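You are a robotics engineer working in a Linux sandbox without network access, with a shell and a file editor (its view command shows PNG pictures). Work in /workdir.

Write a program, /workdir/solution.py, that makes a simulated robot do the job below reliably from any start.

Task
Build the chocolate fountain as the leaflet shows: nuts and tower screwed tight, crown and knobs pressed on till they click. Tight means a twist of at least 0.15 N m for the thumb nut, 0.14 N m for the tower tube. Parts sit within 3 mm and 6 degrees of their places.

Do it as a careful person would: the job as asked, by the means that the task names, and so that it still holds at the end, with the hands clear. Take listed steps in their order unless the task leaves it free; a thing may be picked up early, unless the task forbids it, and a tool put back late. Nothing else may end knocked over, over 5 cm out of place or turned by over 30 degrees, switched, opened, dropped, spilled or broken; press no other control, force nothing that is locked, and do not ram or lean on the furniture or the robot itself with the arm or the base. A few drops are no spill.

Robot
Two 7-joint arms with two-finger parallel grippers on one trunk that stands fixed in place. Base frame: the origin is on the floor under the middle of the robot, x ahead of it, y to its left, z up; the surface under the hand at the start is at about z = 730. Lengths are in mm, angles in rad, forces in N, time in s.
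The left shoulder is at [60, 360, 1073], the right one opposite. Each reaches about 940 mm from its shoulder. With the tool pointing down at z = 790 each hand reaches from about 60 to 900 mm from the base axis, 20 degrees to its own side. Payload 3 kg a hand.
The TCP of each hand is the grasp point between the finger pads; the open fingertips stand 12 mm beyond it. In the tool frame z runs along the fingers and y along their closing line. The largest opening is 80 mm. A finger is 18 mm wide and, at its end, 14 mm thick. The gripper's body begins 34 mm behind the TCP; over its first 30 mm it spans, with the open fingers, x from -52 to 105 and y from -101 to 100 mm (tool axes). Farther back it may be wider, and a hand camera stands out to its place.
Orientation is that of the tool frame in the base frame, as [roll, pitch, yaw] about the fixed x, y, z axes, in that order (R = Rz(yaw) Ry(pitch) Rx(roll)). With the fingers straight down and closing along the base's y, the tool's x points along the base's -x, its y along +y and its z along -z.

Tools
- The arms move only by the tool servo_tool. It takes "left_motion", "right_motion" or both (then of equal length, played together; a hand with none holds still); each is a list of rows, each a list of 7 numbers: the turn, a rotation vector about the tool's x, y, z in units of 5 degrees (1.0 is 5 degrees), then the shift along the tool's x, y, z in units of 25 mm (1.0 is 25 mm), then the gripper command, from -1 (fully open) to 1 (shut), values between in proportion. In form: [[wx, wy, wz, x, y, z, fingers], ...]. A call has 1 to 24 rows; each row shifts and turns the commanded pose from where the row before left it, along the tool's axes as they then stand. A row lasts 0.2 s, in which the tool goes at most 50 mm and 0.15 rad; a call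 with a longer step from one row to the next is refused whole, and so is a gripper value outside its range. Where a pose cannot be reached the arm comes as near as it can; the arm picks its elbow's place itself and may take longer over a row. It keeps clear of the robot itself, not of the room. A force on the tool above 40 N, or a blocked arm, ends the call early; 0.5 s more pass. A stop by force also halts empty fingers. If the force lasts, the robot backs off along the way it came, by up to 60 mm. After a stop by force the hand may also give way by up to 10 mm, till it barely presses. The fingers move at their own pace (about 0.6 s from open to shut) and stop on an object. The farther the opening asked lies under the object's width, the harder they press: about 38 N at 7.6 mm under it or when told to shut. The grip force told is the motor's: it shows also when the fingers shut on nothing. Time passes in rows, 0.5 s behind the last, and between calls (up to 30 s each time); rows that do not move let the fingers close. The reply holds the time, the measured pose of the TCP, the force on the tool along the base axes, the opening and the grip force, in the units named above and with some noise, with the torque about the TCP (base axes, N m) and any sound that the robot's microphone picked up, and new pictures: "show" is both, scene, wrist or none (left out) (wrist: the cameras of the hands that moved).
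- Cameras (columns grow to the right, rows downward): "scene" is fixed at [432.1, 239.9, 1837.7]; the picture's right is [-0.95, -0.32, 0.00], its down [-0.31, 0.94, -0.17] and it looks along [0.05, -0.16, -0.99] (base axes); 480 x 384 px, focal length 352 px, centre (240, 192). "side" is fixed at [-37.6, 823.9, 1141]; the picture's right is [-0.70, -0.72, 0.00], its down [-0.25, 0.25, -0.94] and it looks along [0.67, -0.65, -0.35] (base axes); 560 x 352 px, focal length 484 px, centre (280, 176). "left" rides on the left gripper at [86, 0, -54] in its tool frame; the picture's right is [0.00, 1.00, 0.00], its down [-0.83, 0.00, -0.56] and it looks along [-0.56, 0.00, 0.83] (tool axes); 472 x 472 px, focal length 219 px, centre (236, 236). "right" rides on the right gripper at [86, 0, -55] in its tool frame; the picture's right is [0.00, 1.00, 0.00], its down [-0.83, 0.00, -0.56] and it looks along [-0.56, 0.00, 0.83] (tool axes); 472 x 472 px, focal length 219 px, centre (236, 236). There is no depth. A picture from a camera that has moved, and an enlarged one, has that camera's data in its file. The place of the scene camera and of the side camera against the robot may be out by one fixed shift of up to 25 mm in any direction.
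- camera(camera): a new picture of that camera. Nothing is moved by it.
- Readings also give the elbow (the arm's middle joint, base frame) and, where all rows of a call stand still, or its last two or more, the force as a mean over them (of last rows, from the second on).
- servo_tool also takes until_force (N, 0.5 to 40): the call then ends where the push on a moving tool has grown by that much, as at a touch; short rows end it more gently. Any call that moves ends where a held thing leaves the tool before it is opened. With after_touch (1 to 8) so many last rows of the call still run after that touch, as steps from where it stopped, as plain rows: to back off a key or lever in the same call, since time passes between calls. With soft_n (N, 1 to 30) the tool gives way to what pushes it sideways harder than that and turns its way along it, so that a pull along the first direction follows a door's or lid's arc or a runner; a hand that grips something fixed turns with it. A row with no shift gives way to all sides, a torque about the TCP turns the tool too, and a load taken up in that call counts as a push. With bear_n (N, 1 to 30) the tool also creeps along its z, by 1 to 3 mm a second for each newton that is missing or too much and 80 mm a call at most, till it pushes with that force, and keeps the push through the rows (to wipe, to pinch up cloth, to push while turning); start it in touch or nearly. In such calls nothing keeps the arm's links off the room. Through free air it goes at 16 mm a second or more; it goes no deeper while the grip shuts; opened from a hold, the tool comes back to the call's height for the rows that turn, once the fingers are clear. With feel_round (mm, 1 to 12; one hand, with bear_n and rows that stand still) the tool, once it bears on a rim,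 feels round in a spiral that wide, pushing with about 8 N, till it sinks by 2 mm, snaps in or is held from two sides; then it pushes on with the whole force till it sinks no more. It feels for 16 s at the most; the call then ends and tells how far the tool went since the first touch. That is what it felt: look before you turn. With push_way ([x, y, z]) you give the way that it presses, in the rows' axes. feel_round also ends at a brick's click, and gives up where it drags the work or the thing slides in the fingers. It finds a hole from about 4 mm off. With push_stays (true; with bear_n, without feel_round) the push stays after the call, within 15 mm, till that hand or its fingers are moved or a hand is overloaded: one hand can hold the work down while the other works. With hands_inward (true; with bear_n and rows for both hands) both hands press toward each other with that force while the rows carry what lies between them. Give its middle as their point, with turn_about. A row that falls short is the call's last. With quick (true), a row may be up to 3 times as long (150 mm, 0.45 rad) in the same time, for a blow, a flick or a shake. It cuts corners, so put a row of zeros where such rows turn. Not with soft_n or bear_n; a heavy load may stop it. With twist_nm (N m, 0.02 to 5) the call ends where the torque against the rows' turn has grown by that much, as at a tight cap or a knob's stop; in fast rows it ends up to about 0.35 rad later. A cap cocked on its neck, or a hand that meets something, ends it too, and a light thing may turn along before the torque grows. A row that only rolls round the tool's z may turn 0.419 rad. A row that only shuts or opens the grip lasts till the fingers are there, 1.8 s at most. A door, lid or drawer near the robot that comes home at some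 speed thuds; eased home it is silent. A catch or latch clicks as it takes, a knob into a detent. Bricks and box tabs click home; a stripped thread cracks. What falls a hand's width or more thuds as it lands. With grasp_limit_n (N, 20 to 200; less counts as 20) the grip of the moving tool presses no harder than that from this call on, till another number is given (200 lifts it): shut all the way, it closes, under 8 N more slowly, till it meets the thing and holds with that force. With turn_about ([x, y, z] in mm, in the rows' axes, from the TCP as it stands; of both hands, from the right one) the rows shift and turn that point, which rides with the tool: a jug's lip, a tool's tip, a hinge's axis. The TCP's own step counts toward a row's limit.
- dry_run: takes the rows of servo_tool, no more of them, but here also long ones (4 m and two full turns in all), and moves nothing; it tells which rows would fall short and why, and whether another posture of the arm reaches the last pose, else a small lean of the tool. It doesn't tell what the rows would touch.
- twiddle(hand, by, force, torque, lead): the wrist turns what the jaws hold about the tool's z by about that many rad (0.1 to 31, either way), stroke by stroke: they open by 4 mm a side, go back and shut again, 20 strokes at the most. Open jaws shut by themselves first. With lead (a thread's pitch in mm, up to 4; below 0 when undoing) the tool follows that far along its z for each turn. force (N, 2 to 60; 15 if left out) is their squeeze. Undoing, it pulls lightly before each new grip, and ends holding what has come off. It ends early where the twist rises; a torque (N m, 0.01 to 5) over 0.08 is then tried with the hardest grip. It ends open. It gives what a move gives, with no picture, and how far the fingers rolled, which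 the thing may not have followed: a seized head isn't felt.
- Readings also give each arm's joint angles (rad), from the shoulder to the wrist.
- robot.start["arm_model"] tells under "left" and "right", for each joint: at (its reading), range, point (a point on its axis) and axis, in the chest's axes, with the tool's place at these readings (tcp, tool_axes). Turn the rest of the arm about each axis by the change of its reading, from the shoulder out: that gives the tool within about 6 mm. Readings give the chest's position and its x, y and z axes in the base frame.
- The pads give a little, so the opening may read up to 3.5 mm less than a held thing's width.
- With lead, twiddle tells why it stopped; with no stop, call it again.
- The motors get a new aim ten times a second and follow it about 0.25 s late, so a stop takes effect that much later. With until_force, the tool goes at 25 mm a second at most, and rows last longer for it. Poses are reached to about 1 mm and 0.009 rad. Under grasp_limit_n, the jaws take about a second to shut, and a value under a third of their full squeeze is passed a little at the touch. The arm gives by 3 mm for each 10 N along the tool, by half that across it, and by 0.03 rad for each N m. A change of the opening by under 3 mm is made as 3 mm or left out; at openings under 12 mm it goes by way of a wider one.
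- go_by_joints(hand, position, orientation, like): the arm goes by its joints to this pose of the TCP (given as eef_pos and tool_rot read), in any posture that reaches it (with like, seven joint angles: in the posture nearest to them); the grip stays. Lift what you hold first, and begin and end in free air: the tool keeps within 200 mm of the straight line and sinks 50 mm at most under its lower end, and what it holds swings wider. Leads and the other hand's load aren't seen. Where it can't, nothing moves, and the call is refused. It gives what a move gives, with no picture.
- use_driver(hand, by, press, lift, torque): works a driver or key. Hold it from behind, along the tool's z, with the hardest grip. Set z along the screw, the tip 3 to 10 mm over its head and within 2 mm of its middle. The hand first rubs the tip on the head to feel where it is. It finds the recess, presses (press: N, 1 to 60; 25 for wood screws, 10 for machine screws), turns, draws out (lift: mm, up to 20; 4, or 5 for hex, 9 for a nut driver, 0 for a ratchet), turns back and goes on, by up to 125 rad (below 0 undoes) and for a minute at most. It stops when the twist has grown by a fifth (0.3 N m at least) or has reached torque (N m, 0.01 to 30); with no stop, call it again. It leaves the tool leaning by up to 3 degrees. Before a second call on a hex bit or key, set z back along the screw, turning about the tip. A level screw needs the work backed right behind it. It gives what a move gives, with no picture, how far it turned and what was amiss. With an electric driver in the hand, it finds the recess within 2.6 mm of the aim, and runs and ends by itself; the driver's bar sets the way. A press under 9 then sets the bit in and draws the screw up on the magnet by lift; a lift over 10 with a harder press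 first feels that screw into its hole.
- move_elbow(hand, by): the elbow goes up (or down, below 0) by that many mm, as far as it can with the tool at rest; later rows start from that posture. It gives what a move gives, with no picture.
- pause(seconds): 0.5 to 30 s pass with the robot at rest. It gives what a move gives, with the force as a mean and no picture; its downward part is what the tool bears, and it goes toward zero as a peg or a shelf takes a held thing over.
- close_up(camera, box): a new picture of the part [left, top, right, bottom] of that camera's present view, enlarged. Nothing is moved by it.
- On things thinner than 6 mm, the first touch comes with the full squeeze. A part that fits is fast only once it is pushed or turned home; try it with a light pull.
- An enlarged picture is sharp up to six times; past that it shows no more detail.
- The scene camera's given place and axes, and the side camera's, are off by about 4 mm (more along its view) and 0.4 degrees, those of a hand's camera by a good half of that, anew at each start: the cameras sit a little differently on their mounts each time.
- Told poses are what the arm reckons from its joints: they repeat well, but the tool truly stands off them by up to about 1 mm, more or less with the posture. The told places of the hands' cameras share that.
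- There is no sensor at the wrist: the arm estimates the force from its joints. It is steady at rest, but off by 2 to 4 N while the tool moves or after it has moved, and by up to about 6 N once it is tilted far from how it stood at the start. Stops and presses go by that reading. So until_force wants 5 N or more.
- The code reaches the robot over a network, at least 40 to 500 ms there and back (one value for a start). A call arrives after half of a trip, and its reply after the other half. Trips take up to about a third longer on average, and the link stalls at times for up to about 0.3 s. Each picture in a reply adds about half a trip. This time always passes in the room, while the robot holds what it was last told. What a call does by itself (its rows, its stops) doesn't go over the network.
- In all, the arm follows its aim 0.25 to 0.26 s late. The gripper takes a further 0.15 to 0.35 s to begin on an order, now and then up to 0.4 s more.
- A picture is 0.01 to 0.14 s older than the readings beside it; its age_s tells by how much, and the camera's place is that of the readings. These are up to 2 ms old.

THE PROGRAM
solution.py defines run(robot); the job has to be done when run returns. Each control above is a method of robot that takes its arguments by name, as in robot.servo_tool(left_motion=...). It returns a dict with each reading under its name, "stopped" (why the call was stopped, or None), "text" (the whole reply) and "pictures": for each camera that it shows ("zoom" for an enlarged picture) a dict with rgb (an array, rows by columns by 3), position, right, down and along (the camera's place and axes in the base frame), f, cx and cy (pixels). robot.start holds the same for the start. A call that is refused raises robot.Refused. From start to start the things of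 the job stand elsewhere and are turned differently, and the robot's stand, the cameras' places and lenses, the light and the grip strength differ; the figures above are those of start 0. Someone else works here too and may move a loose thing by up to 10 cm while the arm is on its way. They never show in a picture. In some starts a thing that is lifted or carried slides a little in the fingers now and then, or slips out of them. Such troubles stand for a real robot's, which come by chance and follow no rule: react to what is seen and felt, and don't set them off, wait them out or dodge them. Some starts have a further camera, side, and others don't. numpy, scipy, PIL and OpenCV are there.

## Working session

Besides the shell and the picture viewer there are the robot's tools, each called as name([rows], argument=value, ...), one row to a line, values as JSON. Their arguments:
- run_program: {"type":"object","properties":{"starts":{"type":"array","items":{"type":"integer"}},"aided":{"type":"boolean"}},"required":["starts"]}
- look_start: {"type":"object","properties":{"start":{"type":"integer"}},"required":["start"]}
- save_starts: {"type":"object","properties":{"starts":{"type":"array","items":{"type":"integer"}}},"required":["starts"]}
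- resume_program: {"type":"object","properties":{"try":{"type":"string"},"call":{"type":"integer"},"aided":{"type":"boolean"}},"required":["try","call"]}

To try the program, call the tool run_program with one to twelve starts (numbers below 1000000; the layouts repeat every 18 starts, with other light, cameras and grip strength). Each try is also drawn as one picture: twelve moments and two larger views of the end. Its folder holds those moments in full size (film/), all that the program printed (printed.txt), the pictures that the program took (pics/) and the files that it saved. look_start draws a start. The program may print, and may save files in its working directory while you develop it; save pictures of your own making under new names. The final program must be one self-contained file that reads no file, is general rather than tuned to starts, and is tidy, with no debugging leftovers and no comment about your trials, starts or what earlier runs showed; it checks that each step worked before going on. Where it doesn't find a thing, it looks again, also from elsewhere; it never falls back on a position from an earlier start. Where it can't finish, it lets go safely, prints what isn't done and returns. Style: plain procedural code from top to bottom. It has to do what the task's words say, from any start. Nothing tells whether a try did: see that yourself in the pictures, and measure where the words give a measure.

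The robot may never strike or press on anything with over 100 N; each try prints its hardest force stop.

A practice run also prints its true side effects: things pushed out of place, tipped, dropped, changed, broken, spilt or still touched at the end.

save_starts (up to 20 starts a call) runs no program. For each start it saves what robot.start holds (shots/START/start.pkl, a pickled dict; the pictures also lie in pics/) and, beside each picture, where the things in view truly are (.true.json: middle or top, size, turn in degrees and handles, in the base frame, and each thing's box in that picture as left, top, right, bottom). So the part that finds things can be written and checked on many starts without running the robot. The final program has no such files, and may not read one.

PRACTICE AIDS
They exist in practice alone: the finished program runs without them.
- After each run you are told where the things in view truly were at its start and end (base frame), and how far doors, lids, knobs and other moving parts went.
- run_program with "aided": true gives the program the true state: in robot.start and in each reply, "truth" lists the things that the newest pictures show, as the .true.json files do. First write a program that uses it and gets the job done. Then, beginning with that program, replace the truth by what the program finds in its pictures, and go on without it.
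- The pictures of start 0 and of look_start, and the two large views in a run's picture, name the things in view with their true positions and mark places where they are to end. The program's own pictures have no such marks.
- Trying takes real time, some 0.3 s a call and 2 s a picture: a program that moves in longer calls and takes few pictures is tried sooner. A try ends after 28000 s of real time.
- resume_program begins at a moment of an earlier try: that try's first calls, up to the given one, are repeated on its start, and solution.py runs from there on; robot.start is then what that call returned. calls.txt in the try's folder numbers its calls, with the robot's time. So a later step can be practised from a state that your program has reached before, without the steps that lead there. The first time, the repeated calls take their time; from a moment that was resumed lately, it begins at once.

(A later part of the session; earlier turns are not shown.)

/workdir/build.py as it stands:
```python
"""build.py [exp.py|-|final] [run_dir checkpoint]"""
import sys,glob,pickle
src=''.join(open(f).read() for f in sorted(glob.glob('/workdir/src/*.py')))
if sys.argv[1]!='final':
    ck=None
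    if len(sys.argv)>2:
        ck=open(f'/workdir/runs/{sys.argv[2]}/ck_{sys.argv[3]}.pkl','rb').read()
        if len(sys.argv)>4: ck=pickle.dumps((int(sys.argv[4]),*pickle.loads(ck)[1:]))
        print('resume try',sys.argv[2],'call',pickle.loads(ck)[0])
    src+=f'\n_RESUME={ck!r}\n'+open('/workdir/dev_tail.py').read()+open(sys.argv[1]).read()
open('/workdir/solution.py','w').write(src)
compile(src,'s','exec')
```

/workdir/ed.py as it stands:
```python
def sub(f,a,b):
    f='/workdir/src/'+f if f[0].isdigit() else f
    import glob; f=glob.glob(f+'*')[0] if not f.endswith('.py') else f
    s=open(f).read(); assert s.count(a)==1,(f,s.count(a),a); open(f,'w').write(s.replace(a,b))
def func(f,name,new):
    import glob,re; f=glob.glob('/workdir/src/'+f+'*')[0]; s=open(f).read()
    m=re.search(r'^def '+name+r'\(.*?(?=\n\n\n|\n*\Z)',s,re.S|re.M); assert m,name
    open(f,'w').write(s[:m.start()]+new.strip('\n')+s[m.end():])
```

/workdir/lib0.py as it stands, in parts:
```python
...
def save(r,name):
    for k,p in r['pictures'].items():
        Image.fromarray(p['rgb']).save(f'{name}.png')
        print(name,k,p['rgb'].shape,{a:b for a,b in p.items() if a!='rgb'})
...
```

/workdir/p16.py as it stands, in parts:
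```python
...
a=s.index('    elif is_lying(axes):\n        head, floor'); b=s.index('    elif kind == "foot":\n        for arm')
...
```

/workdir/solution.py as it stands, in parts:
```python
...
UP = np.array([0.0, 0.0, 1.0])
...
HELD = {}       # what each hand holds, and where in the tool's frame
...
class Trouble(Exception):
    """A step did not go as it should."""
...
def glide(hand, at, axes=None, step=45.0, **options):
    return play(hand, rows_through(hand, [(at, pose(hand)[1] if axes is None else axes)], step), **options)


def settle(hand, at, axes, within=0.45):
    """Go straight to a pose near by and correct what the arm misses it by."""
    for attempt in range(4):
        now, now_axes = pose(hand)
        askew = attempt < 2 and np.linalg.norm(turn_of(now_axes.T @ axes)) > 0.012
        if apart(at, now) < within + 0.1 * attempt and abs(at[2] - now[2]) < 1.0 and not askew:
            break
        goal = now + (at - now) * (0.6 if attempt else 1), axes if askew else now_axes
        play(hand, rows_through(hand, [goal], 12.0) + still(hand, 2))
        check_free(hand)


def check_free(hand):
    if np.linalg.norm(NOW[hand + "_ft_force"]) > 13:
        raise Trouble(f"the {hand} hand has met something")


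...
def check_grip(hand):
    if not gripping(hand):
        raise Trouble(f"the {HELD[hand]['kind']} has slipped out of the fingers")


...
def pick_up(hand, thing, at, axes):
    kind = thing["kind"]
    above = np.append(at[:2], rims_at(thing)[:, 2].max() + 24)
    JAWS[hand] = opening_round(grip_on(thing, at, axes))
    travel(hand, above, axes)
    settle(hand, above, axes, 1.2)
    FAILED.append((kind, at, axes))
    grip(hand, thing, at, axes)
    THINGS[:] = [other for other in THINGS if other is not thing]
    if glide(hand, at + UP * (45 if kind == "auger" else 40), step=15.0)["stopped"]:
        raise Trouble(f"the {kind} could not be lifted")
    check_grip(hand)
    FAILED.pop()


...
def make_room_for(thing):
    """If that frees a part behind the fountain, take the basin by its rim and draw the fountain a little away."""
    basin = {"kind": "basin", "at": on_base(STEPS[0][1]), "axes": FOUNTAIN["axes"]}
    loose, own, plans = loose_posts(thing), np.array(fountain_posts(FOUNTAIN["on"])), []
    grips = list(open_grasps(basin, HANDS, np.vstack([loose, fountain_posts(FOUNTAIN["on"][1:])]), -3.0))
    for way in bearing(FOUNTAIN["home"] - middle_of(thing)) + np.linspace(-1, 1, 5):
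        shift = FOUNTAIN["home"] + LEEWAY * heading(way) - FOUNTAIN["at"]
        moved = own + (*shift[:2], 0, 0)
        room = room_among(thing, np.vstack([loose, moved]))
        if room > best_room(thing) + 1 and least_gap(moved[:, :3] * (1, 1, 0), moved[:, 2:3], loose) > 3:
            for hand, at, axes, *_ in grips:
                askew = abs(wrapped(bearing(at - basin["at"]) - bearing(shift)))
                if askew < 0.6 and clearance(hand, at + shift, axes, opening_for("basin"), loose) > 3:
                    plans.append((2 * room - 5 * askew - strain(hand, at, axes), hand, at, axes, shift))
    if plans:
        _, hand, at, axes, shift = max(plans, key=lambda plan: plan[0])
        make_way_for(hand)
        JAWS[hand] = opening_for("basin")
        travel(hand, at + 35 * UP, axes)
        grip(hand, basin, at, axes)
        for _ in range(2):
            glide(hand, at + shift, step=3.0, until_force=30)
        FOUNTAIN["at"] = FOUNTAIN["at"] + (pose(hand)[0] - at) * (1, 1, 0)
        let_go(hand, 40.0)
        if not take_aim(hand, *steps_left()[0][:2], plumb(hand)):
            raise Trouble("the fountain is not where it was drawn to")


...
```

View /workdir/runs/056_start423/film.png

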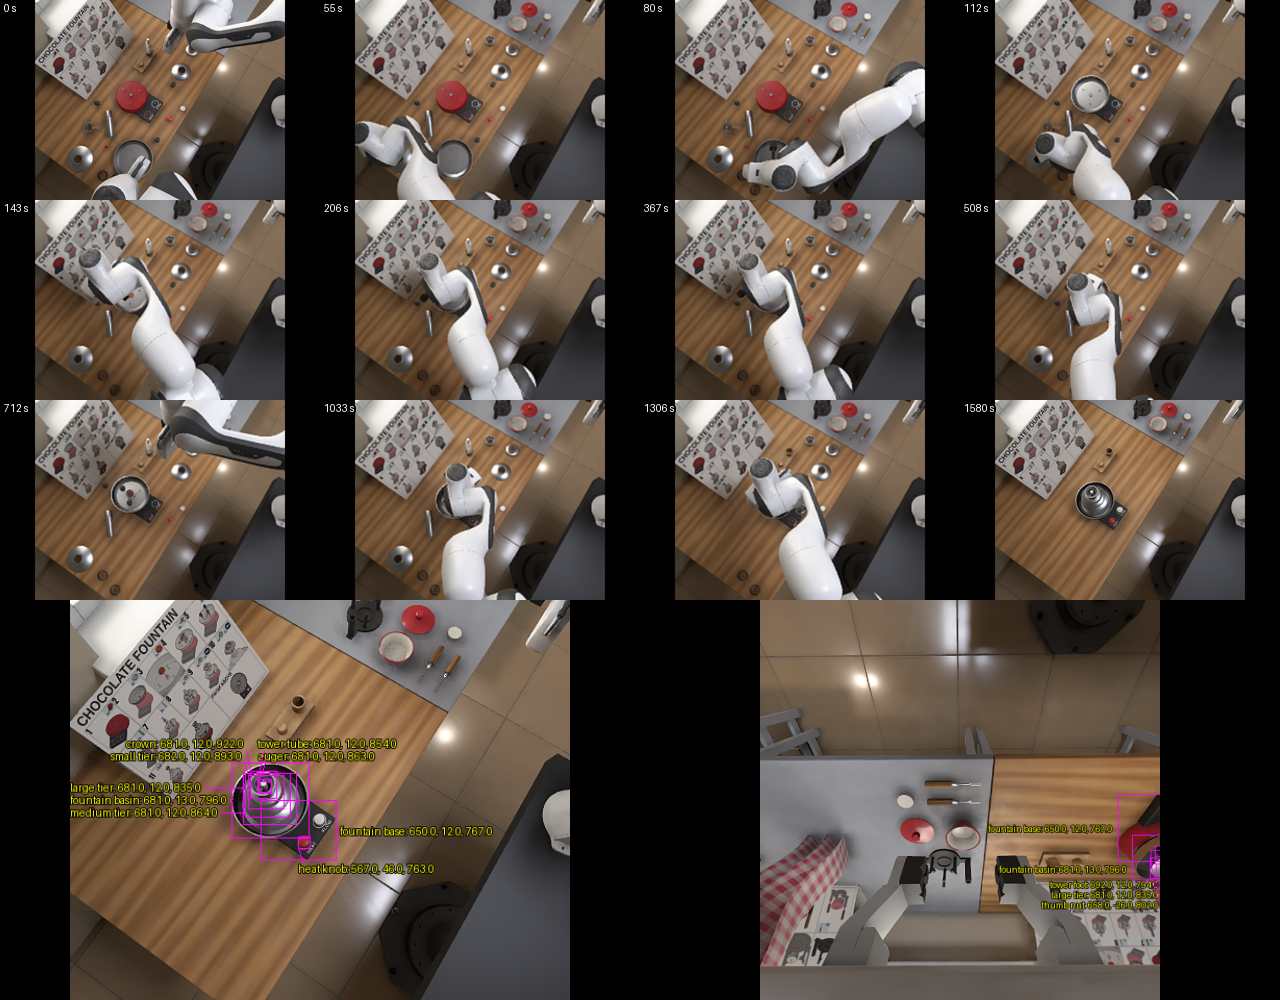

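```bash
cd /workdir && cat > p83.py <<'EOF'
from ed import *
sub('35','''    check_free(hand)
    if reply["stopped"] or np.linalg''','''    check_free(hand)
    if reply["stopped"] and hand in HELD:
        check_grip(hand)
    if reply["stopped"] or np.linalg''')
sub('50','''    if glide(hand, at + UP * (45 if kind == "auger" else 40), step=15.0)["stopped"]:
        raise Trouble(f"the {kind} could not be lifted")
    check_grip(hand)
''','''    stopped = glide(hand, at + UP * (45 if kind == "auger" else 40), step=15.0)["stopped"]
    check_grip(hand)
    if stopped:
        raise Trouble(f"the {kind} could not be lifted")
''')
sub('50','''    """If that frees a part behind the fountain, take the basin by its rim and draw the fountain a little away."""
''','''    """If that frees a part behind the fountain, take the basin by its rim and draw the fountain a little away.

    The arm gives under the pull, so a second stroke makes up what the first falls short."""
''')
EOF
python3 p83.py && python3 build.py final && awk 'length>120' solution.py; wc -l solution.py; cp solution.py final_057.py; rm -rf src_ctx10; cp -r src src_ctx10; diff final_054.py solution.py; python3 -m pyflakes solution.py 2>&1 | head
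```

```text
1863 solution.py
21a22
> LEEWAY = 36.0   # how far the fountain may be drawn from where it stood
681a683,688
> def loose_posts(*but):
>     """Posts for all that is on the table, but for the fountain and these parts."""
>     things = [thing for thing in THINGS if not any(thing is other for other in but)]
>     return np.reshape([*CLUTTER, *(post for thing in things for post in posts_of(thing))], (-1, 4))
> 
> 
688,689c695
<     things = [thing for thing in THINGS if thing["kind"] not in gone and not any(thing is other for other in but)]
<     loose = [post for thing in things for post in posts_of(thing)]
---
>     loose = loose_posts(*but, *(thing for thing in THINGS if thing["kind"] in gone))
691c697
<     return np.array([*CLUTTER, *loose, *fountain_posts(fitted, hollow or any(map(in_basin, but)))])
---
>     return np.vstack([loose, fountain_posts(fitted, hollow or any(map(in_basin, but)))])
773a780,781
>     if reply["stopped"] and hand in HELD:
>         check_grip(hand)
1049a1058
>     FOUNTAIN.setdefault("home", base["at"])
1340,1341c1349
<     if glide(hand, at + UP * (45 if kind == "auger" else 40), step=15.0)["stopped"]:
<         raise Trouble(f"the {kind} could not be lifted")
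---
>     stopped = glide(hand, at + UP * (45 if kind == "auger" else 40), step=15.0)["stopped"]
1342a1351,1352
>     if stopped:
>         raise Trouble(f"the {kind} could not be lifted")
1444a1455,1456
>     if FOUNTAIN["on"] and not in_basin(thing) and best_room(thing) < 0:
>         make_room_for(thing)
1455,1456c1467,1468
< def best_room(thing, *without, later=0):
<     """How much room, up to 8 mm, there is to grip a part now or so many steps later."""
---
> def room_among(thing, posts):
>     """How much room, from -2 to 8 mm, these posts leave to grip a part."""
1458c1470
<     for *_, room in open_grasps(thing, HANDS, all_posts(thing, *without, later=later)):
---
>     for *_, room in open_grasps(thing, HANDS, posts):
1462a1475,1509
> 
> 
> def best_room(thing, *without, later=0):
>     """How much room there is to grip a part now or so many steps later."""
>     return room_among(thing, all_posts(thing, *without, later=later))
> 
> 
> def make_room_for(thing):
>     """If that frees a part behind the fountain, take the basin by its rim and draw the fountain a little away.
> 
>     The arm gives under the pull, so a second stroke makes up what the first falls short."""
>     basin = {"kind": "basin", "at": on_base(STEPS[0][1]), "axes": FOUNTAIN["axes"]}
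>     loose, own, plans = loose_posts(thing), np.array(fountain_posts(FOUNTAIN["on"])), []
>     grips = list(open_grasps(basin, HANDS, np.vstack([loose, fountain_posts(FOUNTAIN["on"][1:])]), -3.0))
>     for way in bearing(FOUNTAIN["home"] - middle_of(thing)) + np.linspace(-1, 1, 5):
>         shift = FOUNTAIN["home"] + LEEWAY * heading(way) - FOUNTAIN["at"]
>         moved = own + (*shift[:2], 0, 0)
>         room = room_among(thing, np.vstack([loose, moved]))
>         if room > best_room(thing) + 1 and least_gap(moved[:, :3] * (1, 1, 0), moved[:, 2:3], loose) > 3:
>             for hand, at, axes, *_ in grips:
>                 askew = abs(wrapped(bearing(at - basin["at"]) - bearing(shift)))
>                 if askew < 0.6 and clearance(hand, at + shift, axes, opening_for("basin"), loose) > 3:
>                     plans.append((2 * room - 5 * askew - strain(hand, at, axes), hand, at, axes, shift))
>     if plans:
>         _, hand, at, axes, shift = max(plans, key=lambda plan: plan[0])
>         make_way_for(hand)
>         JAWS[hand] = opening_for("basin")
>         travel(hand, at + 35 * UP, axes)
>         grip(hand, basin, at, axes)
>         for _ in range(2):
>             glide(hand, at + shift, step=3.0, until_force=30)
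>         FOUNTAIN["at"] = FOUNTAIN["at"] + (pose(hand)[0] - at) * (1, 1, 0)
>         let_go(hand, 40.0)
>         if not take_aim(hand, *steps_left()[0][:2], plumb(hand)):
>             raise Trouble("the fountain is not where it was drawn to")
python3.13: No module named pyflakes
```

run_program(starts=[498,499,500,501,502,503,504,505,506,507,508,509])

```text
start 498: the program ran to its end; ended at 1382 s after 465 calls; force stops 0; side effects: none; picture: runs/057_start498/film.png
truly, at the start (base frame, mm): fountain base middle [512.0, 25.0, 767.0], turned -84.0 degrees; fountain basin middle [414.0, 268.0, 746.0], turned -177.0 degrees; shaft seal middle [673.0, 127.0, 734.0], turned -41.0 degrees; tower foot middle [584.0, 242.0, 741.0], turned -126.0 degrees; auger middle [630.0, -204.0, 814.0], turned -84.0 degrees; large tier middle [586.0, 419.0, 743.0], turned -90.0 degrees; spacer sleeve middle [374.0, 420.0, 737.0], turned -143.0 degrees; medium tier middle [538.0, -337.0, 742.0], turned -1.0 degrees; spacer sleeve middle [474.0, 431.0, 737.0], turned 31.0 degrees; small tier middle [341.0, -327.0, 741.0], turned -9.0 degrees; thumb nut middle [421.0, -254.0, 745.0], turned 132.0 degrees; thumb nut middle [333.0, -24.0, 745.0], turned -91.0 degrees; thumb nut middle [730.0, -219.0, 745.0], turned -35.0 degrees; tower tube middle [681.0, -94.0, 750.0], turned -10.0 degrees; crown middle [406.0, -131.0, 745.0], turned -70.0 degrees; heat knob middle [352.0, 22.0, 739.0], turned -82.0 degrees
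truly, at the end (base frame, mm): fountain base middle [512.0, 24.0, 767.0], turned -84.0 degrees; fountain basin middle [543.0, 26.0, 796.0], turned 157.0 degrees; shaft seal middle [542.0, 27.0, 787.0], turned -8.0 degrees; tower foot middle [554.0, 28.0, 794.0], turned -84.0 degrees; auger middle [543.0, 26.0, 863.0], turned -72.0 degrees; large tier middle [542.0, 27.0, 835.0], turned -113.0 degrees; spacer sleeve middle [543.0, 26.0, 855.0], turned -151.0 degrees; medium tier middle [543.0, 27.0, 864.0], turned 21.0 degrees; spacer sleeve middle [543.0, 26.0, 883.0], turned 8.0 degrees; small tier middle [544.0, 27.0, 893.0], turned 12.0 degrees; thumb nut middle [517.0, 63.0, 802.0], turned 154.0 degrees; thumb nut middle [586.0, 33.0, 802.0], turned -52.0 degrees; thumb nut middle [525.0, -13.0, 802.0], turned -61.0 degrees; tower tube middle [543.0, 27.0, 854.0], turned 35.0 degrees; crown middle [543.0, 27.0, 922.0], turned -63.0 degrees; heat knob middle [426.0, 47.0, 763.0], turned -135.0 degrees
the seal has slipped out of the fingers
The fountain is built.

start 499: the program ran to its end; ended at 1708 s after 487 calls; force stops 0; side effects: none; picture: runs/057_start499/film.png
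truly, at the start (base frame, mm): fountain base middle [628.0, 94.0, 767.0], turned -89.0 degrees; fountain basin middle [481.0, 290.0, 746.0], turned -86.0 degrees; shaft seal middle [727.0, 363.0, 734.0], turned -36.0 degrees; tower foot middle [724.0, 276.0, 741.0], turned -91.0 degrees; auger middle [661.0, -129.0, 814.0], turned -100.0 degrees; large tier middle [633.0, 475.0, 743.0], turned -88.0 degrees; spacer sleeve middle [397.0, 441.0, 737.0], turned 117.0 degrees; medium tier middle [676.0, -278.0, 742.0], turned 26.0 degrees; spacer sleeve middle [503.0, 464.0, 737.0], turned 143.0 degrees; small tier middle [526.0, -258.0, 741.0], turned 13.0 degrees; thumb nut middle [515.0, -151.0, 745.0], turned 123.0 degrees; thumb nut middle [751.0, -142.0, 745.0], turned 122.0 degrees; thumb nut middle [407.0, -275.0, 745.0], turned -34.0 degrees; tower tube middle [604.0, -134.0, 750.0], turned -162.0 degrees; crown middle [435.0, -100.0, 745.0], turned 95.0 degrees; heat knob middle [499.0, -73.0, 739.0], turned -60.0 degrees
truly, at the end (base frame, mm): fountain base middle [626.0, 96.0, 767.0], turned -92.0 degrees; fountain basin middle [657.0, 96.0, 796.0], turned -92.0 degrees; shaft seal middle [657.0, 96.0, 787.0], turned -33.0 degrees; tower foot middle [668.0, 96.0, 794.0], turned -92.0 degrees; auger middle [656.0, 94.0, 863.0], turned -94.0 degrees; large tier middle [656.0, 96.0, 835.0], turned -98.0 degrees; spacer sleeve middle [656.0, 95.0, 855.0], turned 105.0 degrees; medium tier middle [657.0, 96.0, 864.0], turned 27.0 degrees; spacer sleeve middle [657.0, 95.0, 883.0], turned 129.0 degrees; small tier middle [657.0, 95.0, 893.0], turned 44.0 degrees; thumb nut middle [701.0, 94.0, 802.0], turned 129.0 degrees; thumb nut middle [634.0, 58.0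, 802.0], turned 88.0 degrees; thumb nut middle [636.0, 134.0, 802.0], turned 32.0 degrees; tower tube middle [657.0, 96.0, 854.0], turned 104.0 degrees; crown middle [657.0, 96.0, 922.0], turned 98.0 degrees; heat knob middle [544.0, 131.0, 763.0], turned -103.0 degrees
the basin has slipped out of the fingers
the large tier has slipped out of the fingers
The fountain is built.

start 500: the program ran to its end; ended at 1453 s after 443 calls; force stops 0; side effects: none; picture: runs/057_start500/film.png
truly, at the start (base frame, mm): fountain base middle [606.0, 12.0, 767.0], turned -86.0 degrees; fountain basin middle [546.0, 209.0, 746.0], turned -90.0 degrees; shaft seal middle [814.0, -19.0, 734.0], turned 38.0 degrees; tower foot middle [718.0, 218.0, 741.0], turned 36.0 degrees; auger middle [691.0, -242.0, 814.0], turned -99.0 degrees; large tier middle [722.0, 380.0, 743.0], turned -93.0 degrees; spacer sleeve middle [422.0, 166.0, 737.0], turned 91.0 degrees; medium tier middle [753.0, -343.0, 742.0], turned -91.0 degrees; spacer sleeve middle [504.0, 372.0, 737.0], turned -35.0 degrees; small tier middle [622.0, -365.0, 741.0], turned -33.0 degrees; thumb nut middle [456.0, 89.0, 745.0], turned 74.0 degrees; thumb nut middle [615.0, -264.0, 745.0], turned 71.0 degrees; thumb nut middle [796.0, -187.0, 745.0], turned -69.0 degrees; tower tube middle [420.0, -181.0, 750.0], turned -141.0 degrees; crown middle [415.0, -74.0, 745.0], turned 42.0 degrees; heat knob middle [472.0, -277.0, 739.0], turned -121.0 degrees
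truly, at the end (base frame, mm): fountain base middle [605.0, 11.0, 767.0], turned -85.0 degrees; fountain basin middle [636.0, 15.0, 796.0], turned -85.0 degrees; shaft seal middle [636.0, 14.0, 787.0], turned 12.0 degrees; tower foot middle [631.0, 23.0, 794.0], turned 34.0 degrees; auger middle [636.0, 14.0, 863.0], turned -72.0 degrees; large tier middle [636.0, 14.0, 835.0], turned -119.0 degrees; spacer sleeve middle [637.0, 14.0, 855.0], turned 80.0 degrees; medium tier middle [637.0, 14.0, 864.0], turned -72.0 degrees; spacer sleeve middle [637.0, 14.0, 883.0], turned -60.0 degrees; small tier middle [637.0, 14.0, 893.0], turned -14.0 degrees; thumb nut middle [680.0, 17.0, 802.0], turned 51.0 degrees; thumb nut middle [611.0, 50.0, 802.0], turned 126.0 degrees; thumb nut middle [617.0, -26.0, 802.0], turned -54.0 degrees; tower tube middle [637.0, 14.0, 854.0], turned 118.0 degrees; crown middle [637.0, 14.0, 922.0], turned 47.0 degrees; heat knob middle [520.0, 36.0, 763.0], turned -162.0 degrees
the tube is not where it was seen
The fountain is built.

start 501: the program ran to its end; ended at 1396 s after 412 calls; force stops 0; side effects: none; picture: runs/057_start501/film.png
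truly, at the start (base frame, mm): fountain base middle [566.0, -35.0, 767.0], turned -88.0 degrees; fountain basin middle [510.0, 160.0, 746.0], turned -92.0 degrees; shaft seal middle [378.0, 215.0, 734.0], turned -140.0 degrees; tower foot middle [695.0, 147.0, 741.0], turned -6.0 degrees; auger middle [615.0, -266.0, 814.0], turned -74.0 degrees; large tier middle [827.0, 309.0, 743.0], turned -119.0 degrees; spacer sleeve middle [657.0, 332.0, 737.0], turned -159.0 degrees; medium tier middle [596.0, -421.0, 742.0], turned -90.0 degrees; spacer sleeve middle [480.0, 347.0, 737.0], turned -33.0 degrees; small tier middle [465.0, -393.0, 741.0], turned 18.0 degrees; thumb nut middle [487.0, -180.0, 745.0], turned 102.0 degrees; thumb nut middle [399.0, -76.0, 745.0], turned -120.0 degrees; thumb nut middle [692.0, -375.0, 745.0], turned -73.0 degrees; tower tube middle [545.0, -234.0, 750.0], turned 175.0 degrees; crown middle [724.0, -288.0, 745.0], turned -176.0 degrees; heat knob middle [381.0, -223.0, 739.0], turned 19.0 degrees
truly, at the end (base frame, mm): fountain base middle [566.0, -35.0, 767.0], turned -88.0 degrees; fountain basin middle [597.0, -33.0, 796.0], turned -88.0 degrees; shaft seal middle [597.0, -34.0, 787.0], turned -150.0 degrees; tower foot middle [609.0, -34.0, 794.0], turned -88.0 degrees; auger middle [596.0, -34.0, 863.0], turned -53.0 degrees; large tier middle [598.0, -35.0, 835.0], turned -146.0 degrees; spacer sleeve middle [598.0, -35.0, 883.0], turned 174.0 degrees; medium tier middle [598.0, -35.0, 864.0], turned -72.0 degrees; spacer sleeve middle [598.0, -35.0, 855.0], turned -45.0 degrees; small tier middle [597.0, -35.0, 893.0], turned 35.0 degrees; thumb nut middle [574.0, 3.0, 802.0], turned 160.0 degrees; thumb nut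 middle [641.0, -33.0, 802.0], turned -122.0 degrees; thumb nut middle [576.0, -73.0, 802.0], turned -141.0 degrees; tower tube middle [598.0, -35.0, 854.0], turned -87.0 degrees; crown middle [598.0, -35.0, 922.0], turned -173.0 degrees; heat knob middle [482.0, -6.0, 763.0], turned -24.0 degrees
The fountain is built.

start 502: the program ran to its end; ended at 1835 s after 477 calls; force stops 0; side effects: none; picture: runs/057_start502/film.png
truly, at the start (base frame, mm): fountain base middle [682.0, -5.0, 767.0], turned -84.0 degrees; fountain basin middle [596.0, 209.0, 746.0], turned -90.0 degrees; shaft seal middle [848.0, -115.0, 734.0], turned 25.0 degrees; tower foot middle [764.0, 155.0, 741.0], turned 87.0 degrees; auger middle [712.0, -234.0, 813.0], turned -114.0 degrees; large tier middle [810.0, 303.0, 743.0], turned -94.0 degrees; spacer sleeve middle [515.0, 384.0, 737.0], turned 106.0 degrees; medium tier middle [943.0, -349.0, 742.0], turned -3.0 degrees; spacer sleeve middle [683.0, 369.0, 737.0], turned 71.0 degrees; small tier middle [694.0, -340.0, 741.0], turned -178.0 degrees; thumb nut middle [479.0, 89.0, 745.0], turned 22.0 degrees; thumb nut middle [560.0, -232.0, 745.0], turned -102.0 degrees; thumb nut middle [508.0, -237.0, 745.0], turned 179.0 degrees; tower tube middle [659.0, -181.0, 754.0], turned -132.0 degrees; crown middle [516.0, -361.0, 745.0], turned 80.0 degrees; heat knob middle [547.0, -134.0, 739.0], turned 37.0 degrees
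truly, at the end (base frame, mm): fountain base middle [682.0, -4.0, 767.0], turned -85.0 degrees; fountain basin middle [713.0, 0.0, 796.0], turned -85.0 degrees; shaft seal middle [712.0, -1.0, 787.0], turned 35.0 degrees; tower foot middle [707.0, -11.0, 794.0], turned 155.0 degrees; auger middle [712.0, 0.0, 863.0], turned -102.0 degrees; large tier middle [712.0, 0.0, 835.0], turned -103.0 degrees; spacer sleeve middle [713.0, 0.0, 855.0], turned 96.0 degrees; medium tier middle [1008.0, -371.0, 742.0], turned -5.0 degrees; spacer sleeve middle [683.0, 369.0, 737.0], turned 71.0 degrees; small tier middle [694.0, -340.0, 741.0], turned -178.0 degrees; thumb nut middle [756.0, 2.0, 802.0], turned 42.0 degrees; thumb nut middle [694.0, -42.0, 802.0], turned -87.0 degrees; thumb nut middle [687.0, 34.0, 802.0], turned -103.0 degrees; tower tube middle [712.0, -1.0, 854.0], turned -86.0 degrees; crown middle [516.0, -361.0, 745.0], turned 80.0 degrees; heat knob middle [547.0, -134.0, 739.0], turned 37.0 degrees
the medium tier is not properly between the fingers
the medium tier is not where it was seen
the medium tier was not found
no hand can get at the medium tier
no hand can get at the medium tier
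no hand can get at the medium tier
the medium tier was not found
no hand can get at the medium tier
no hand can get at the medium tier
no hand can get at the medium tier
the medium tier was not found
no hand can get at the medium tier
Not fitted: medium tier, sleeve, small tier, crown, red knob, white knob

start 503: the program ran to its end; ended at 1795 s after 570 calls; force stops 0; side effects: none; picture: runs/057_start503/film.png
truly, at the start (base frame, mm): fountain base middle [689.0, 94.0, 767.0], turned -106.0 degrees; fountain basin middle [546.0, 309.0, 746.0], turned -90.0 degrees; shaft seal middle [526.0, 129.0, 734.0], turned 27.0 degrees; tower foot middle [755.0, 300.0, 741.0], turned 146.0 degrees; auger middle [729.0, -147.0, 814.0], turned -89.0 degrees; large tier middle [768.0, 452.0, 743.0], turned -84.0 degrees; spacer sleeve middle [453.0, 474.0, 737.0], turned -168.0 degrees; medium tier middle [589.0, -273.0, 742.0], turned -175.0 degrees; spacer sleeve middle [588.0, 481.0, 737.0], turned -105.0 degrees; small tier middle [462.0, -247.0, 741.0], turned 146.0 degrees; thumb nut middle [475.0, 58.0, 745.0], turned 73.0 degrees; thumb nut middle [641.0, -67.0, 745.0], turned -38.0 degrees; thumb nut middle [461.0, -37.0, 745.0], turned -74.0 degrees; tower tube middle [568.0, -21.0, 750.0], turned 8.0 degrees; crown middle [537.0, -81.0, 745.0], turned -22.0 degrees; heat knob middle [547.0, -153.0, 739.0], turned 9.0 degrees
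truly, at the end (base frame, mm): fountain base middle [688.0, 93.0, 767.0], turned -108.0 degrees; fountain basin middle [718.0, 84.0, 796.0], turned -108.0 degrees; shaft seal middle [718.0, 84.0, 787.0], turned 27.0 degrees; tower foot middle [710.0, 77.0, 794.0], turned 132.0 degrees; auger middle [719.0, 83.0, 863.0], turned -130.0 degrees; large tier middle [718.0, 84.0, 835.0], turned -86.0 degrees; spacer sleeve middle [719.0, 85.0, 855.0], turned -170.0 degrees; medium tier middle [718.0, 84.0, 864.0], turned -11.0 degrees; spacer sleeve middle [718.0, 84.0, 883.0], turned -122.0 degrees; small tier middle [719.0, 84.0, 893.0], turned 144.0 degrees; thumb nut middle [709.0, 126.0, 802.0], turned 17.0 degrees; thumb nut middle [685.0, 54.0, 802.0], turned -60.0 degrees; thumb nut middle [760.0, 70.0, 802.0], turned -105.0 degrees; tower tube middle [718.0, 84.0, 854.0], turned 58.0 degrees; crown middle [718.0, 84.0, 922.0], turned -24.0 degrees; heat knob middle [619.0, 149.0, 763.0], turned 22.0 degrees
the fingers met something on their way to the basin
the auger does not go into its place
the auger is not where it was seen
the auger is not where it was seen
the auger is not where it was seen
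the auger is not where it was seen
The fountain is built.

start 504: the program ran to its end; ended at 1401 s after 441 calls; force stops 0; side effects: none; picture: runs/057_start504/film.png
truly, at the start (base frame, mm): fountain base middle [639.0, 150.0, 767.0], turned -93.0 degrees; fountain basin middle [546.0, 359.0, 746.0], turned -90.0 degrees; shaft seal middle [808.0, 211.0, 734.0], turned -132.0 degrees; tower foot middle [747.0, 308.0, 741.0], turned -159.0 degrees; auger middle [700.0, -89.0, 814.0], turned -97.0 degrees; large tier middle [717.0, 490.0, 743.0], turned -103.0 degrees; spacer sleeve middle [448.0, 507.0, 737.0], turned 115.0 degrees; medium tier middle [731.0, -229.0, 742.0], turned 170.0 degrees; spacer sleeve middle [581.0, 494.0, 737.0], turned 118.0 degrees; small tier middle [483.0, -222.0, 741.0], turned 45.0 degrees; thumb nut middle [491.0, 191.0, 745.0], turned 139.0 degrees; thumb nut middle [482.0, 239.0, 745.0], turned 177.0 degrees; thumb nut middle [485.0, -94.0, 745.0], turned 112.0 degrees; tower tube middle [563.0, -50.0, 750.0], turned 117.0 degrees; crown middle [447.0, -18.0, 745.0], turned -8.0 degrees; heat knob middle [490.0, 59.0, 739.0], turned 150.0 degrees
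truly, at the end (base frame, mm): fountain base middle [639.0, 150.0, 767.0], turned -94.0 degrees; fountain basin middle [670.0, 147.0, 796.0], turned -94.0 degrees; shaft seal middle [670.0, 148.0, 787.0], turned -134.0 degrees; tower foot middle [664.0, 138.0, 794.0], turned 146.0 degrees; auger middle [671.0, 147.0, 863.0], turned -102.0 degrees; large tier middle [670.0, 148.0, 835.0], turned -107.0 degrees; spacer sleeve middle [670.0, 147.0, 855.0], turned 112.0 degrees; medium tier middle [670.0, 148.0, 864.0], turned -57.0 degrees; spacer sleeve middle [670.0, 147.0, 883.0], turned 116.0 degrees; small tier middle [670.0, 147.0, 893.0], turned 163.0 degrees; thumb nut middle [651.0, 188.0, 802.0], turned 51.0 degrees; thumb nut middle [645.0, 112.0, 802.0], turned 120.0 degrees; thumb nut middle [714.0, 145.0, 802.0], turned 33.0 degrees; tower tube middle [670.0, 148.0, 854.0], turned -115.0 degrees; crown middle [670.0, 148.0, 922.0], turned -11.0 degrees; heat knob middle [558.0, 189.0, 763.0], turned 150.0 degrees
The fountain is built.

start 505: the program ran to its end; ended at 1777 s after 589 calls; force stops 0; side effects: none; picture: runs/057_start505/film.png
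truly, at the start (base frame, mm): fountain base middle [689.0, -69.0, 767.0], turned -82.0 degrees; fountain basin middle [549.0, 199.0, 746.0], turned -87.0 degrees; shaft seal middle [515.0, -78.0, 734.0], turned 11.0 degrees; tower foot middle [821.0, 90.0, 741.0], turned 0.0 degrees; auger middle [836.0, -294.0, 814.0], turned -69.0 degrees; large tier middle [842.0, 248.0, 743.0], turned 13.0 degrees; spacer sleeve middle [509.0, 341.0, 737.0], turned -60.0 degrees; medium tier middle [853.0, -415.0, 742.0], turned -153.0 degrees; spacer sleeve middle [670.0, 336.0, 737.0], turned -91.0 degrees; small tier middle [589.0, -257.0, 741.0], turned -112.0 degrees; thumb nut middle [548.0, -378.0, 745.0], turned -27.0 degrees; thumb nut middle [733.0, -206.0, 745.0], turned -22.0 degrees; thumb nut middle [719.0, -481.0, 745.0], turned 96.0 degrees; tower tube middle [654.0, -465.0, 750.0], turned -164.0 degrees; crown middle [725.0, -343.0, 745.0], turned 175.0 degrees; heat knob middle [842.0, -115.0, 739.0], turned -162.0 degrees
truly, at the end (base frame, mm): fountain base middle [689.0, -70.0, 767.0], turned -82.0 degrees; fountain basin middle [719.0, -64.0, 796.0], turned -83.0 degrees; shaft seal middle [719.0, -65.0, 787.0], turned -23.0 degrees; tower foot middle [713.0, -56.0, 794.0], turned 37.0 degrees; auger middle [720.0, -66.0, 863.0], turned -52.0 degrees; large tier middle [719.0, -64.0, 835.0], turned -9.0 degrees; spacer sleeve middle [719.0, -65.0, 855.0], turned -99.0 degrees; medium tier middle [720.0, -65.0, 864.0], turned -143.0 degrees; spacer sleeve middle [719.0, -64.0, 883.0], turned -113.0 degrees; small tier middle [720.0, -64.0, 893.0], turned -103.0 degrees; thumb nut middle [692.0, -31.0, 802.0], turned -3.0 degrees; thumb nut middle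 [763.0, -59.0, 802.0], turned -123.0 degrees; thumb nut middle [703.0, -106.0, 802.0], turned 92.0 degrees; tower tube middle [719.0, -65.0, 854.0], turned -100.0 degrees; crown middle [719.0, -65.0, 922.0], turned -173.0 degrees; heat knob middle [602.0, -49.0, 763.0], turned -123.0 degrees
the seal does not go into its place
the seal does not go into its place
the tube is not where it was seen
the sleeve has slipped out of the fingers
The fountain is built.

start 506: the program ran to its end; ended at 1505 s after 464 calls; force stops 0; side effects: none; picture: runs/057_start506/film.png
truly, at the start (base frame, mm): fountain base middle [615.0, 40.0, 767.0], turned -100.0 degrees; fountain basin middle [496.0, 259.0, 746.0], turned -90.0 degrees; shaft seal middle [440.0, -63.0, 734.0], turned -67.0 degrees; tower foot middle [688.0, 240.0, 741.0], turned 68.0 degrees; auger middle [640.0, -191.0, 814.0], turned -77.0 degrees; large tier middle [746.0, 422.0, 743.0], turned 102.0 degrees; spacer sleeve middle [461.0, 399.0, 737.0], turned 167.0 degrees; medium tier middle [530.0, -321.0, 742.0], turned -35.0 degrees; spacer sleeve middle [388.0, 442.0, 737.0], turned -84.0 degrees; small tier middle [511.0, -147.0, 741.0], turned -69.0 degrees; thumb nut middle [452.0, 2.0, 745.0], turned 120.0 degrees; thumb nut middle [457.0, 61.0, 745.0], turned -161.0 degrees; thumb nut middle [389.0, -192.0, 745.0], turned 171.0 degrees; tower tube middle [847.0, -170.0, 750.0], turned -1.0 degrees; crown middle [777.0, -257.0, 745.0], turned 114.0 degrees; heat knob middle [407.0, -317.0, 739.0], turned 49.0 degrees
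truly, at the end (base frame, mm): fountain base middle [615.0, 40.0, 767.0], turned -101.0 degrees; fountain basin middle [646.0, 36.0, 796.0], turned -102.0 degrees; shaft seal middle [645.0, 35.0, 787.0], turned -61.0 degrees; tower foot middle [642.0, 45.0, 794.0], turned 19.0 degrees; auger middle [645.0, 35.0, 863.0], turned -79.0 degrees; large tier middle [646.0, 34.0, 835.0], turned 92.0 degrees; spacer sleeve middle [646.0, 34.0, 855.0], turned 157.0 degrees; medium tier middle [646.0, 34.0, 864.0], turned -15.0 degrees; spacer sleeve middle [645.0, 34.0, 883.0], turned -94.0 degrees; small tier middle [646.0, 34.0, 893.0], turned -79.0 degrees; thumb nut middle [689.0, 26.0, 802.0], turned 108.0 degrees; thumb nut middle [631.0, 76.0, 802.0], turned -131.0 degrees; thumb nut middle [617.0, 1.0, 802.0], turned 110.0 degrees; tower tube middle [646.0, 34.0, 854.0], turned 25.0 degrees; crown middle [646.0, 34.0, 922.0], turned 119.0 degrees; heat knob middle [539.0, 87.0, 763.0], turned -22.0 degrees
the small tier has slipped out of the fingers
The fountain is built.

start 507: the program ran to its end; ended at 1603 s after 479 calls; force stops 0; side effects: none; picture: runs/057_start507/film.png
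truly, at the start (base frame, mm): fountain base middle [535.0, -1.0, 767.0], turned -90.0 degrees; fountain basin middle [446.0, 194.0, 746.0], turned 83.0 degrees; shaft seal middle [697.0, 19.0, 734.0], turned -86.0 degrees; tower foot middle [642.0, 169.0, 741.0], turned 154.0 degrees; auger middle [630.0, -225.0, 814.0], turned -114.0 degrees; large tier middle [707.0, 336.0, 743.0], turned 148.0 degrees; spacer sleeve middle [367.0, 400.0, 737.0], turned -144.0 degrees; medium tier middle [621.0, -337.0, 742.0], turned 4.0 degrees; spacer sleeve middle [561.0, 381.0, 737.0], turned 148.0 degrees; small tier middle [478.0, -379.0, 741.0], turned 69.0 degrees; thumb nut middle [369.0, -322.0, 745.0], turned -170.0 degrees; thumb nut middle [515.0, -180.0, 745.0], turned -111.0 degrees; thumb nut middle [356.0, -75.0, 745.0], turned -32.0 degrees; tower tube middle [377.0, -2.0, 750.0], turned 180.0 degrees; crown middle [489.0, -270.0, 745.0], turned 98.0 degrees; heat knob middle [414.0, -202.0, 739.0], turned 65.0 degrees
truly, at the end (base frame, mm): fountain base middle [533.0, -1.0, 767.0], turned -91.0 degrees; fountain basin middle [564.0, -3.0, 796.0], turned 29.0 degrees; shaft seal middle [563.0, -2.0, 787.0], turned -119.0 degrees; tower foot middle [558.0, -11.0, 794.0], turned 149.0 degrees; auger middle [563.0, -1.0, 863.0], turned -88.0 degrees; large tier middle [563.0, -2.0, 834.0], turned 121.0 degrees; spacer sleeve middle [564.0, -2.0, 855.0], turned -144.0 degrees; medium tier middle [501.0, -187.0, 742.0], turned 119.0 degrees; spacer sleeve middle [561.0, 381.0, 737.0], turned 148.0 degrees; small tier middle [478.0, -379.0, 741.0], turned 69.0 degrees; thumb nut middle [541.0, -39.0, 802.0], turned -163.0 degrees; thumb nut middle [542.0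, 37.0, 802.0], turned -73.0 degrees; thumb nut middle [608.0, -3.0, 802.0], turned -133.0 degrees; tower tube middle [563.0, -2.0, 854.0], turned -89.0 degrees; crown middle [489.0, -270.0, 745.0], turned 98.0 degrees; heat knob middle [414.0, -202.0, 739.0], turned 65.0 degrees
the medium tier has slipped out of the fingers
the medium tier was not found
the medium tier was not found
the medium tier was not found
the medium tier was not found
the medium tier was not found
the medium tier was not found
the medium tier was not found
the medium tier was not found
the medium tier was not found
the medium tier was not found
the medium tier was not found
Not fitted: medium tier, sleeve, small tier, crown, red knob, white knob

start 508: the program ran to its end; ended at 1771 s after 479 calls; force stops 0; side effects: none; picture: runs/057_start508/film.png
truly, at the start (base frame, mm): fountain base middle [489.0, 153.0, 767.0], turned -86.0 degrees; fountain basin middle [388.0, 391.0, 746.0], turned -74.0 degrees; shaft seal middle [456.0, 18.0, 734.0], turned -121.0 degrees; tower foot middle [605.0, 359.0, 741.0], turned -82.0 degrees; auger middle [576.0, -91.0, 814.0], turned -90.0 degrees; large tier middle [593.0, 504.0, 743.0], turned 109.0 degrees; spacer sleeve middle [298.0, 547.0, 737.0], turned -123.0 degrees; medium tier middle [567.0, -241.0, 742.0], turned -99.0 degrees; spacer sleeve middle [402.0, 546.0, 737.0], turned 82.0 degrees; small tier middle [334.0, -239.0, 741.0], turned 59.0 degrees; thumb nut middle [636.0, 102.0, 745.0], turned 9.0 degrees; thumb nut middle [454.0, -43.0, 745.0], turned -74.0 degrees; thumb nut middle [326.0, 125.0, 745.0], turned -173.0 degrees; tower tube middle [515.0, -104.0, 750.0], turned 160.0 degrees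; crown middle [450.0, -235.0, 745.0], turned -151.0 degrees; heat knob middle [322.0, -53.0, 739.0], turned 101.0 degrees
truly, at the end (base frame, mm): fountain base middle [483.0, 155.0, 767.0], turned -89.0 degrees; fountain basin middle [514.0, 154.0, 796.0], turned -89.0 degrees; shaft seal middle [514.0, 155.0, 787.0], turned -120.0 degrees; tower foot middle [526.0, 155.0, 794.0], turned -89.0 degrees; auger middle [513.0, 155.0, 863.0], turned -85.0 degrees; large tier middle [515.0, 155.0, 835.0], turned 113.0 degrees; spacer sleeve middle [298.0, 547.0, 737.0], turned -123.0 degrees; medium tier middle [515.0, 155.0, 864.0], turned -94.0 degrees; spacer sleeve middle [515.0, 155.0, 855.0], turned 87.0 degrees; small tier middle [334.0, -239.0, 741.0], turned 59.0 degrees; thumb nut middle [492.0, 193.0, 802.0], turned -96.0 degrees; thumb nut middle [558.0, 156.0, 802.0], turned -149.0 degrees; thumb nut middle [493.0, 117.0, 802.0], turned 138.0 degrees; tower tube middle [515.0, 155.0, 854.0], turned -102.0 degrees; crown middle [450.0, -235.0, 745.0], turned -151.0 degrees; heat knob middle [322.0, -53.0, 739.0], turned 101.0 degrees
the sleeve is not where it was seen
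the sleeve was not found
the sleeve is not where it was seen
the sleeve was not found
the sleeve was not found
the sleeve was not found
the sleeve is not where it was seen
the sleeve was not found
the sleeve was not found
the sleeve was not found
the sleeve was not found
the sleeve was not found
Not fitted: sleeve, small tier, crown, red knob, white knob

start 509: the program ran to its end; ended at 1410 s after 435 calls; force stops 0; side effects: none; picture: runs/057_start509/film.png
truly, at the start (base frame, mm): fountain base middle [627.0, -32.0, 767.0], turned -89.0 degrees; fountain basin middle [496.0, 159.0, 746.0], turned -90.0 degrees; shaft seal middle [435.0, 22.0, 734.0], turned 13.0 degrees; tower foot middle [707.0, 186.0, 741.0], turned -94.0 degrees; auger middle [724.0, -270.0, 814.0], turned -89.0 degrees; large tier middle [636.0, 319.0, 743.0], turned -90.0 degrees; spacer sleeve middle [424.0, 317.0, 737.0], turned 70.0 degrees; medium tier middle [611.0, -411.0, 742.0], turned -93.0 degrees; spacer sleeve middle [514.0, 318.0, 737.0], turned -47.0 degrees; small tier middle [455.0, -434.0, 741.0], turned -83.0 degrees; thumb nut middle [636.0, -236.0, 745.0], turned 16.0 degrees; thumb nut middle [388.0, -231.0, 745.0], turned -10.0 degrees; thumb nut middle [432.0, -171.0, 745.0], turned 138.0 degrees; tower tube middle [756.0, -77.0, 750.0], turned 146.0 degrees; crown middle [765.0, -352.0, 745.0], turned 144.0 degrees; heat knob middle [520.0, -159.0, 739.0], turned 179.0 degrees
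truly, at the end (base frame, mm): fountain base middle [626.0, -32.0, 767.0], turned -90.0 degrees; fountain basin middle [657.0, -31.0, 796.0], turned -91.0 degrees; shaft seal middle [657.0, -32.0, 787.0], turned 10.0 degrees; tower foot middle [668.0, -32.0, 794.0], turned -91.0 degrees; auger middle [657.0, -32.0, 863.0], turned -77.0 degrees; large tier middle [657.0, -32.0, 835.0], turned -118.0 degrees; spacer sleeve middle [657.0, -33.0, 855.0], turned 58.0 degrees; medium tier middle [657.0, -33.0, 864.0], turned -76.0 degrees; spacer sleeve middle [657.0, -32.0, 883.0], turned -74.0 degrees; small tier middle [657.0, -32.0, 893.0], turned -66.0 degrees; thumb nut middle [635.0, -70.0, 802.0], turned -4.0 degrees; thumb nut middle [635.0, 6.0, 802.0], turned 44.0 degrees; thumb nut middle [701.0, -32.0, 802.0], turned 140.0 degrees; tower tube middle [657.0, -32.0, 854.0], turned 140.0 degrees; crown middle [657.0, -32.0, 922.0], turned 147.0 degrees; heat knob middle [543.0, 0.0, 763.0], turned 121.0 degrees
The fountain is built.
```

```bash
cd /workdir; for s in 502 507 508; do echo $s; ls runs/057_start$s/pics/*.png | xargs -n1 basename | sed 's/.png//;s/_zoom//' | tr '\n' ' ' | cut -c1-1500; echo; done; python3 - <<'EOF'
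from PIL import Image
M=Image.new('RGB',(1500,800))
for k,s in enumerate((502,507,508)):
    im=Image.open(f'/workdir/runs/057_start{s}/film.png'); M.paste(im.crop((70,600,570,1000)),(500*k,0)); M.paste(im.crop((710,600,1210,1000)),(500*k,400))
M.save('/workdir/v/a.png')
EOF
```

```text
502
000_left 000_right 000_scene 000_side 001_left 001_right 002_left 002_right 003_left 003_right 006 007 008 009 010 011 013 014 020 022 025 027 031 034 037 040 045 046 068 069 078 079 081 086 091 092 103 104 106 112 117 118 126 127 129 135 138 139 147 148 150 176 177 185 186 188 210 211 220 221 223 244 245 246 253 255 264 265 267 284 285 295 296 298 307 311 312 319 320 322 330 334 335 342 343 345 350 355 356 366_left 366_right 367_left 367_right 369_left 369_right 371 372 373 374 375 376 377 378 384 387_left 387_right 388_left 388_right 389_left 389_right 391 392 394 395 396 397 398 399 402_left 402_right 403_left 403_right 404_left 404_right 406 407 408 409 410 411 412 413 417_left 417_right 418_left 418_right 419_left 419_right 421 422 423 424 425 426 427 428 431_left 431_right 432_left 432_right 433_left 433_right 435 436 437 438 439 440 441 442 446_left 446_right 447_left 447_right 448_left 448_right 450 451 452 453 454 455 456 457 460_left 460_right 461_left 461_right 462_left 462_right 464 465 466 467 468 469 470 471 475_left 475_right 476_left 476_right 477_left 477_right 479 480 481 482 483 484 485 486 489_left 489_right 490_left 490_right 491_left 491_right 493 494 495 496 497 498 499 500 504_left 504_right 505_left 505_right 506_left 506_right 508 509 510 511 512 513 514 515 518_left 518_right 519_left 519_right 520_left 520_right 522 523 524 525 526 527 528 529 

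507
000_left 000_right 000_scene 000_side 001_left 001_right 002_left 002_right 003_left 003_right 006 007 008 009 010 011 012 013 019 021 024 026 030 033 035 038 043 044 062 063 071 072 075 082 087 088 097 098 101 105 110 111 120 121 124 129 133 134 141 142 145 169 170 177 178 180 201 202 209 210 212 236 237 238 253 254 255 263 266 274 275 277 296 297 304 305 307 315 319 320 327 328 330 336 339 340 349 350 352 357 361 362 370_left 370_right 371_left 371_right 372_left 372_right 374 375 376 377 378 379 380 381 385_left 385_right 386_left 386_right 387_left 387_right 389 390 391 392 393 394 395 396 399_left 399_right 400_left 400_right 401_left 401_right 403 404 405 406 407 408 409 410 414_left 414_right 415_left 415_right 416_left 416_right 418 419 420 421 422 423 424 425 428_left 428_right 429_left 429_right 430_left 430_right 432 433 434 435 436 437 438 439 443_left 443_right 444_left 444_right 445_left 445_right 447 448 449 450 451 452 453 454 457_left 457_right 458_left 458_right 459_left 459_right 461 462 463 464 465 466 467 468 472_left 472_right 473_left 473_right 474_left 474_right 476 477 478 479 480 481 482 483 486_left 486_right 487_left 487_right 488_left 488_right 490 491 492 493 494 495 496 497 501_left 501_right 502_left 502_right 503_left 503_right 505 506 507 508 509 510 511 512 515_left 515_right 516_left 516_right 517_left 517_right 519 520 521 522 523 524 525 526 

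508
000_left 000_right 000_scene 000_side 001_left 001_right 002_left 002_right 003_left 003_right 006 007 008 009 010 012 013 014 020 022 025 027 031 034 036 039 044 046 063 064 073 074 076 081 086 087 097 098 100 105 110 111 119 120 122 129 134 135 142 144 146 169 170 177 178 180 202 203 210 211 213 236 237 238 246 248 257 258 260 275 276 284 285 287 296 299 300 309 310 312 317 320 321 329 330 332 339 344 345 352 353 355 360 363 365_left 365_right 366_left 366_right 367_left 367_right 369 370 371 372 373 374 375 377 380_left 380_right 381_left 381_right 382_left 382_right 384 385 386 387 388 389 390 391 397 399_left 399_right 400_left 400_right 401_left 401_right 403 404 405 406 407 408 409 410 413_left 413_right 414_left 414_right 415_left 415_right 418 419 420 421 422 423 424 425 428_left 428_right 429_left 429_right 430_left 430_right 432 433 434 435 436 437 438 439 443_left 443_right 444_left 444_right 445_left 445_right 447 448 449 450 451 452 453 454 459 461_left 461_right 462_left 462_right 463_left 463_right 465 466 467 468 469 470 471 472 476_left 476_right 477_left 477_right 478_left 478_right 480 481 482 483 484 485 486 487 490_left 490_right 491_left 491_right 492_left 492_right 494 495 496 497 498 499 500 501 505_left 505_right 506_left 506_right 507_left 507_right 509 510 511 512 513 514 515 516 519_left 519_right 520_left 520_right 521_left 521_right 523 524 525 526 527 528 529 530 
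```

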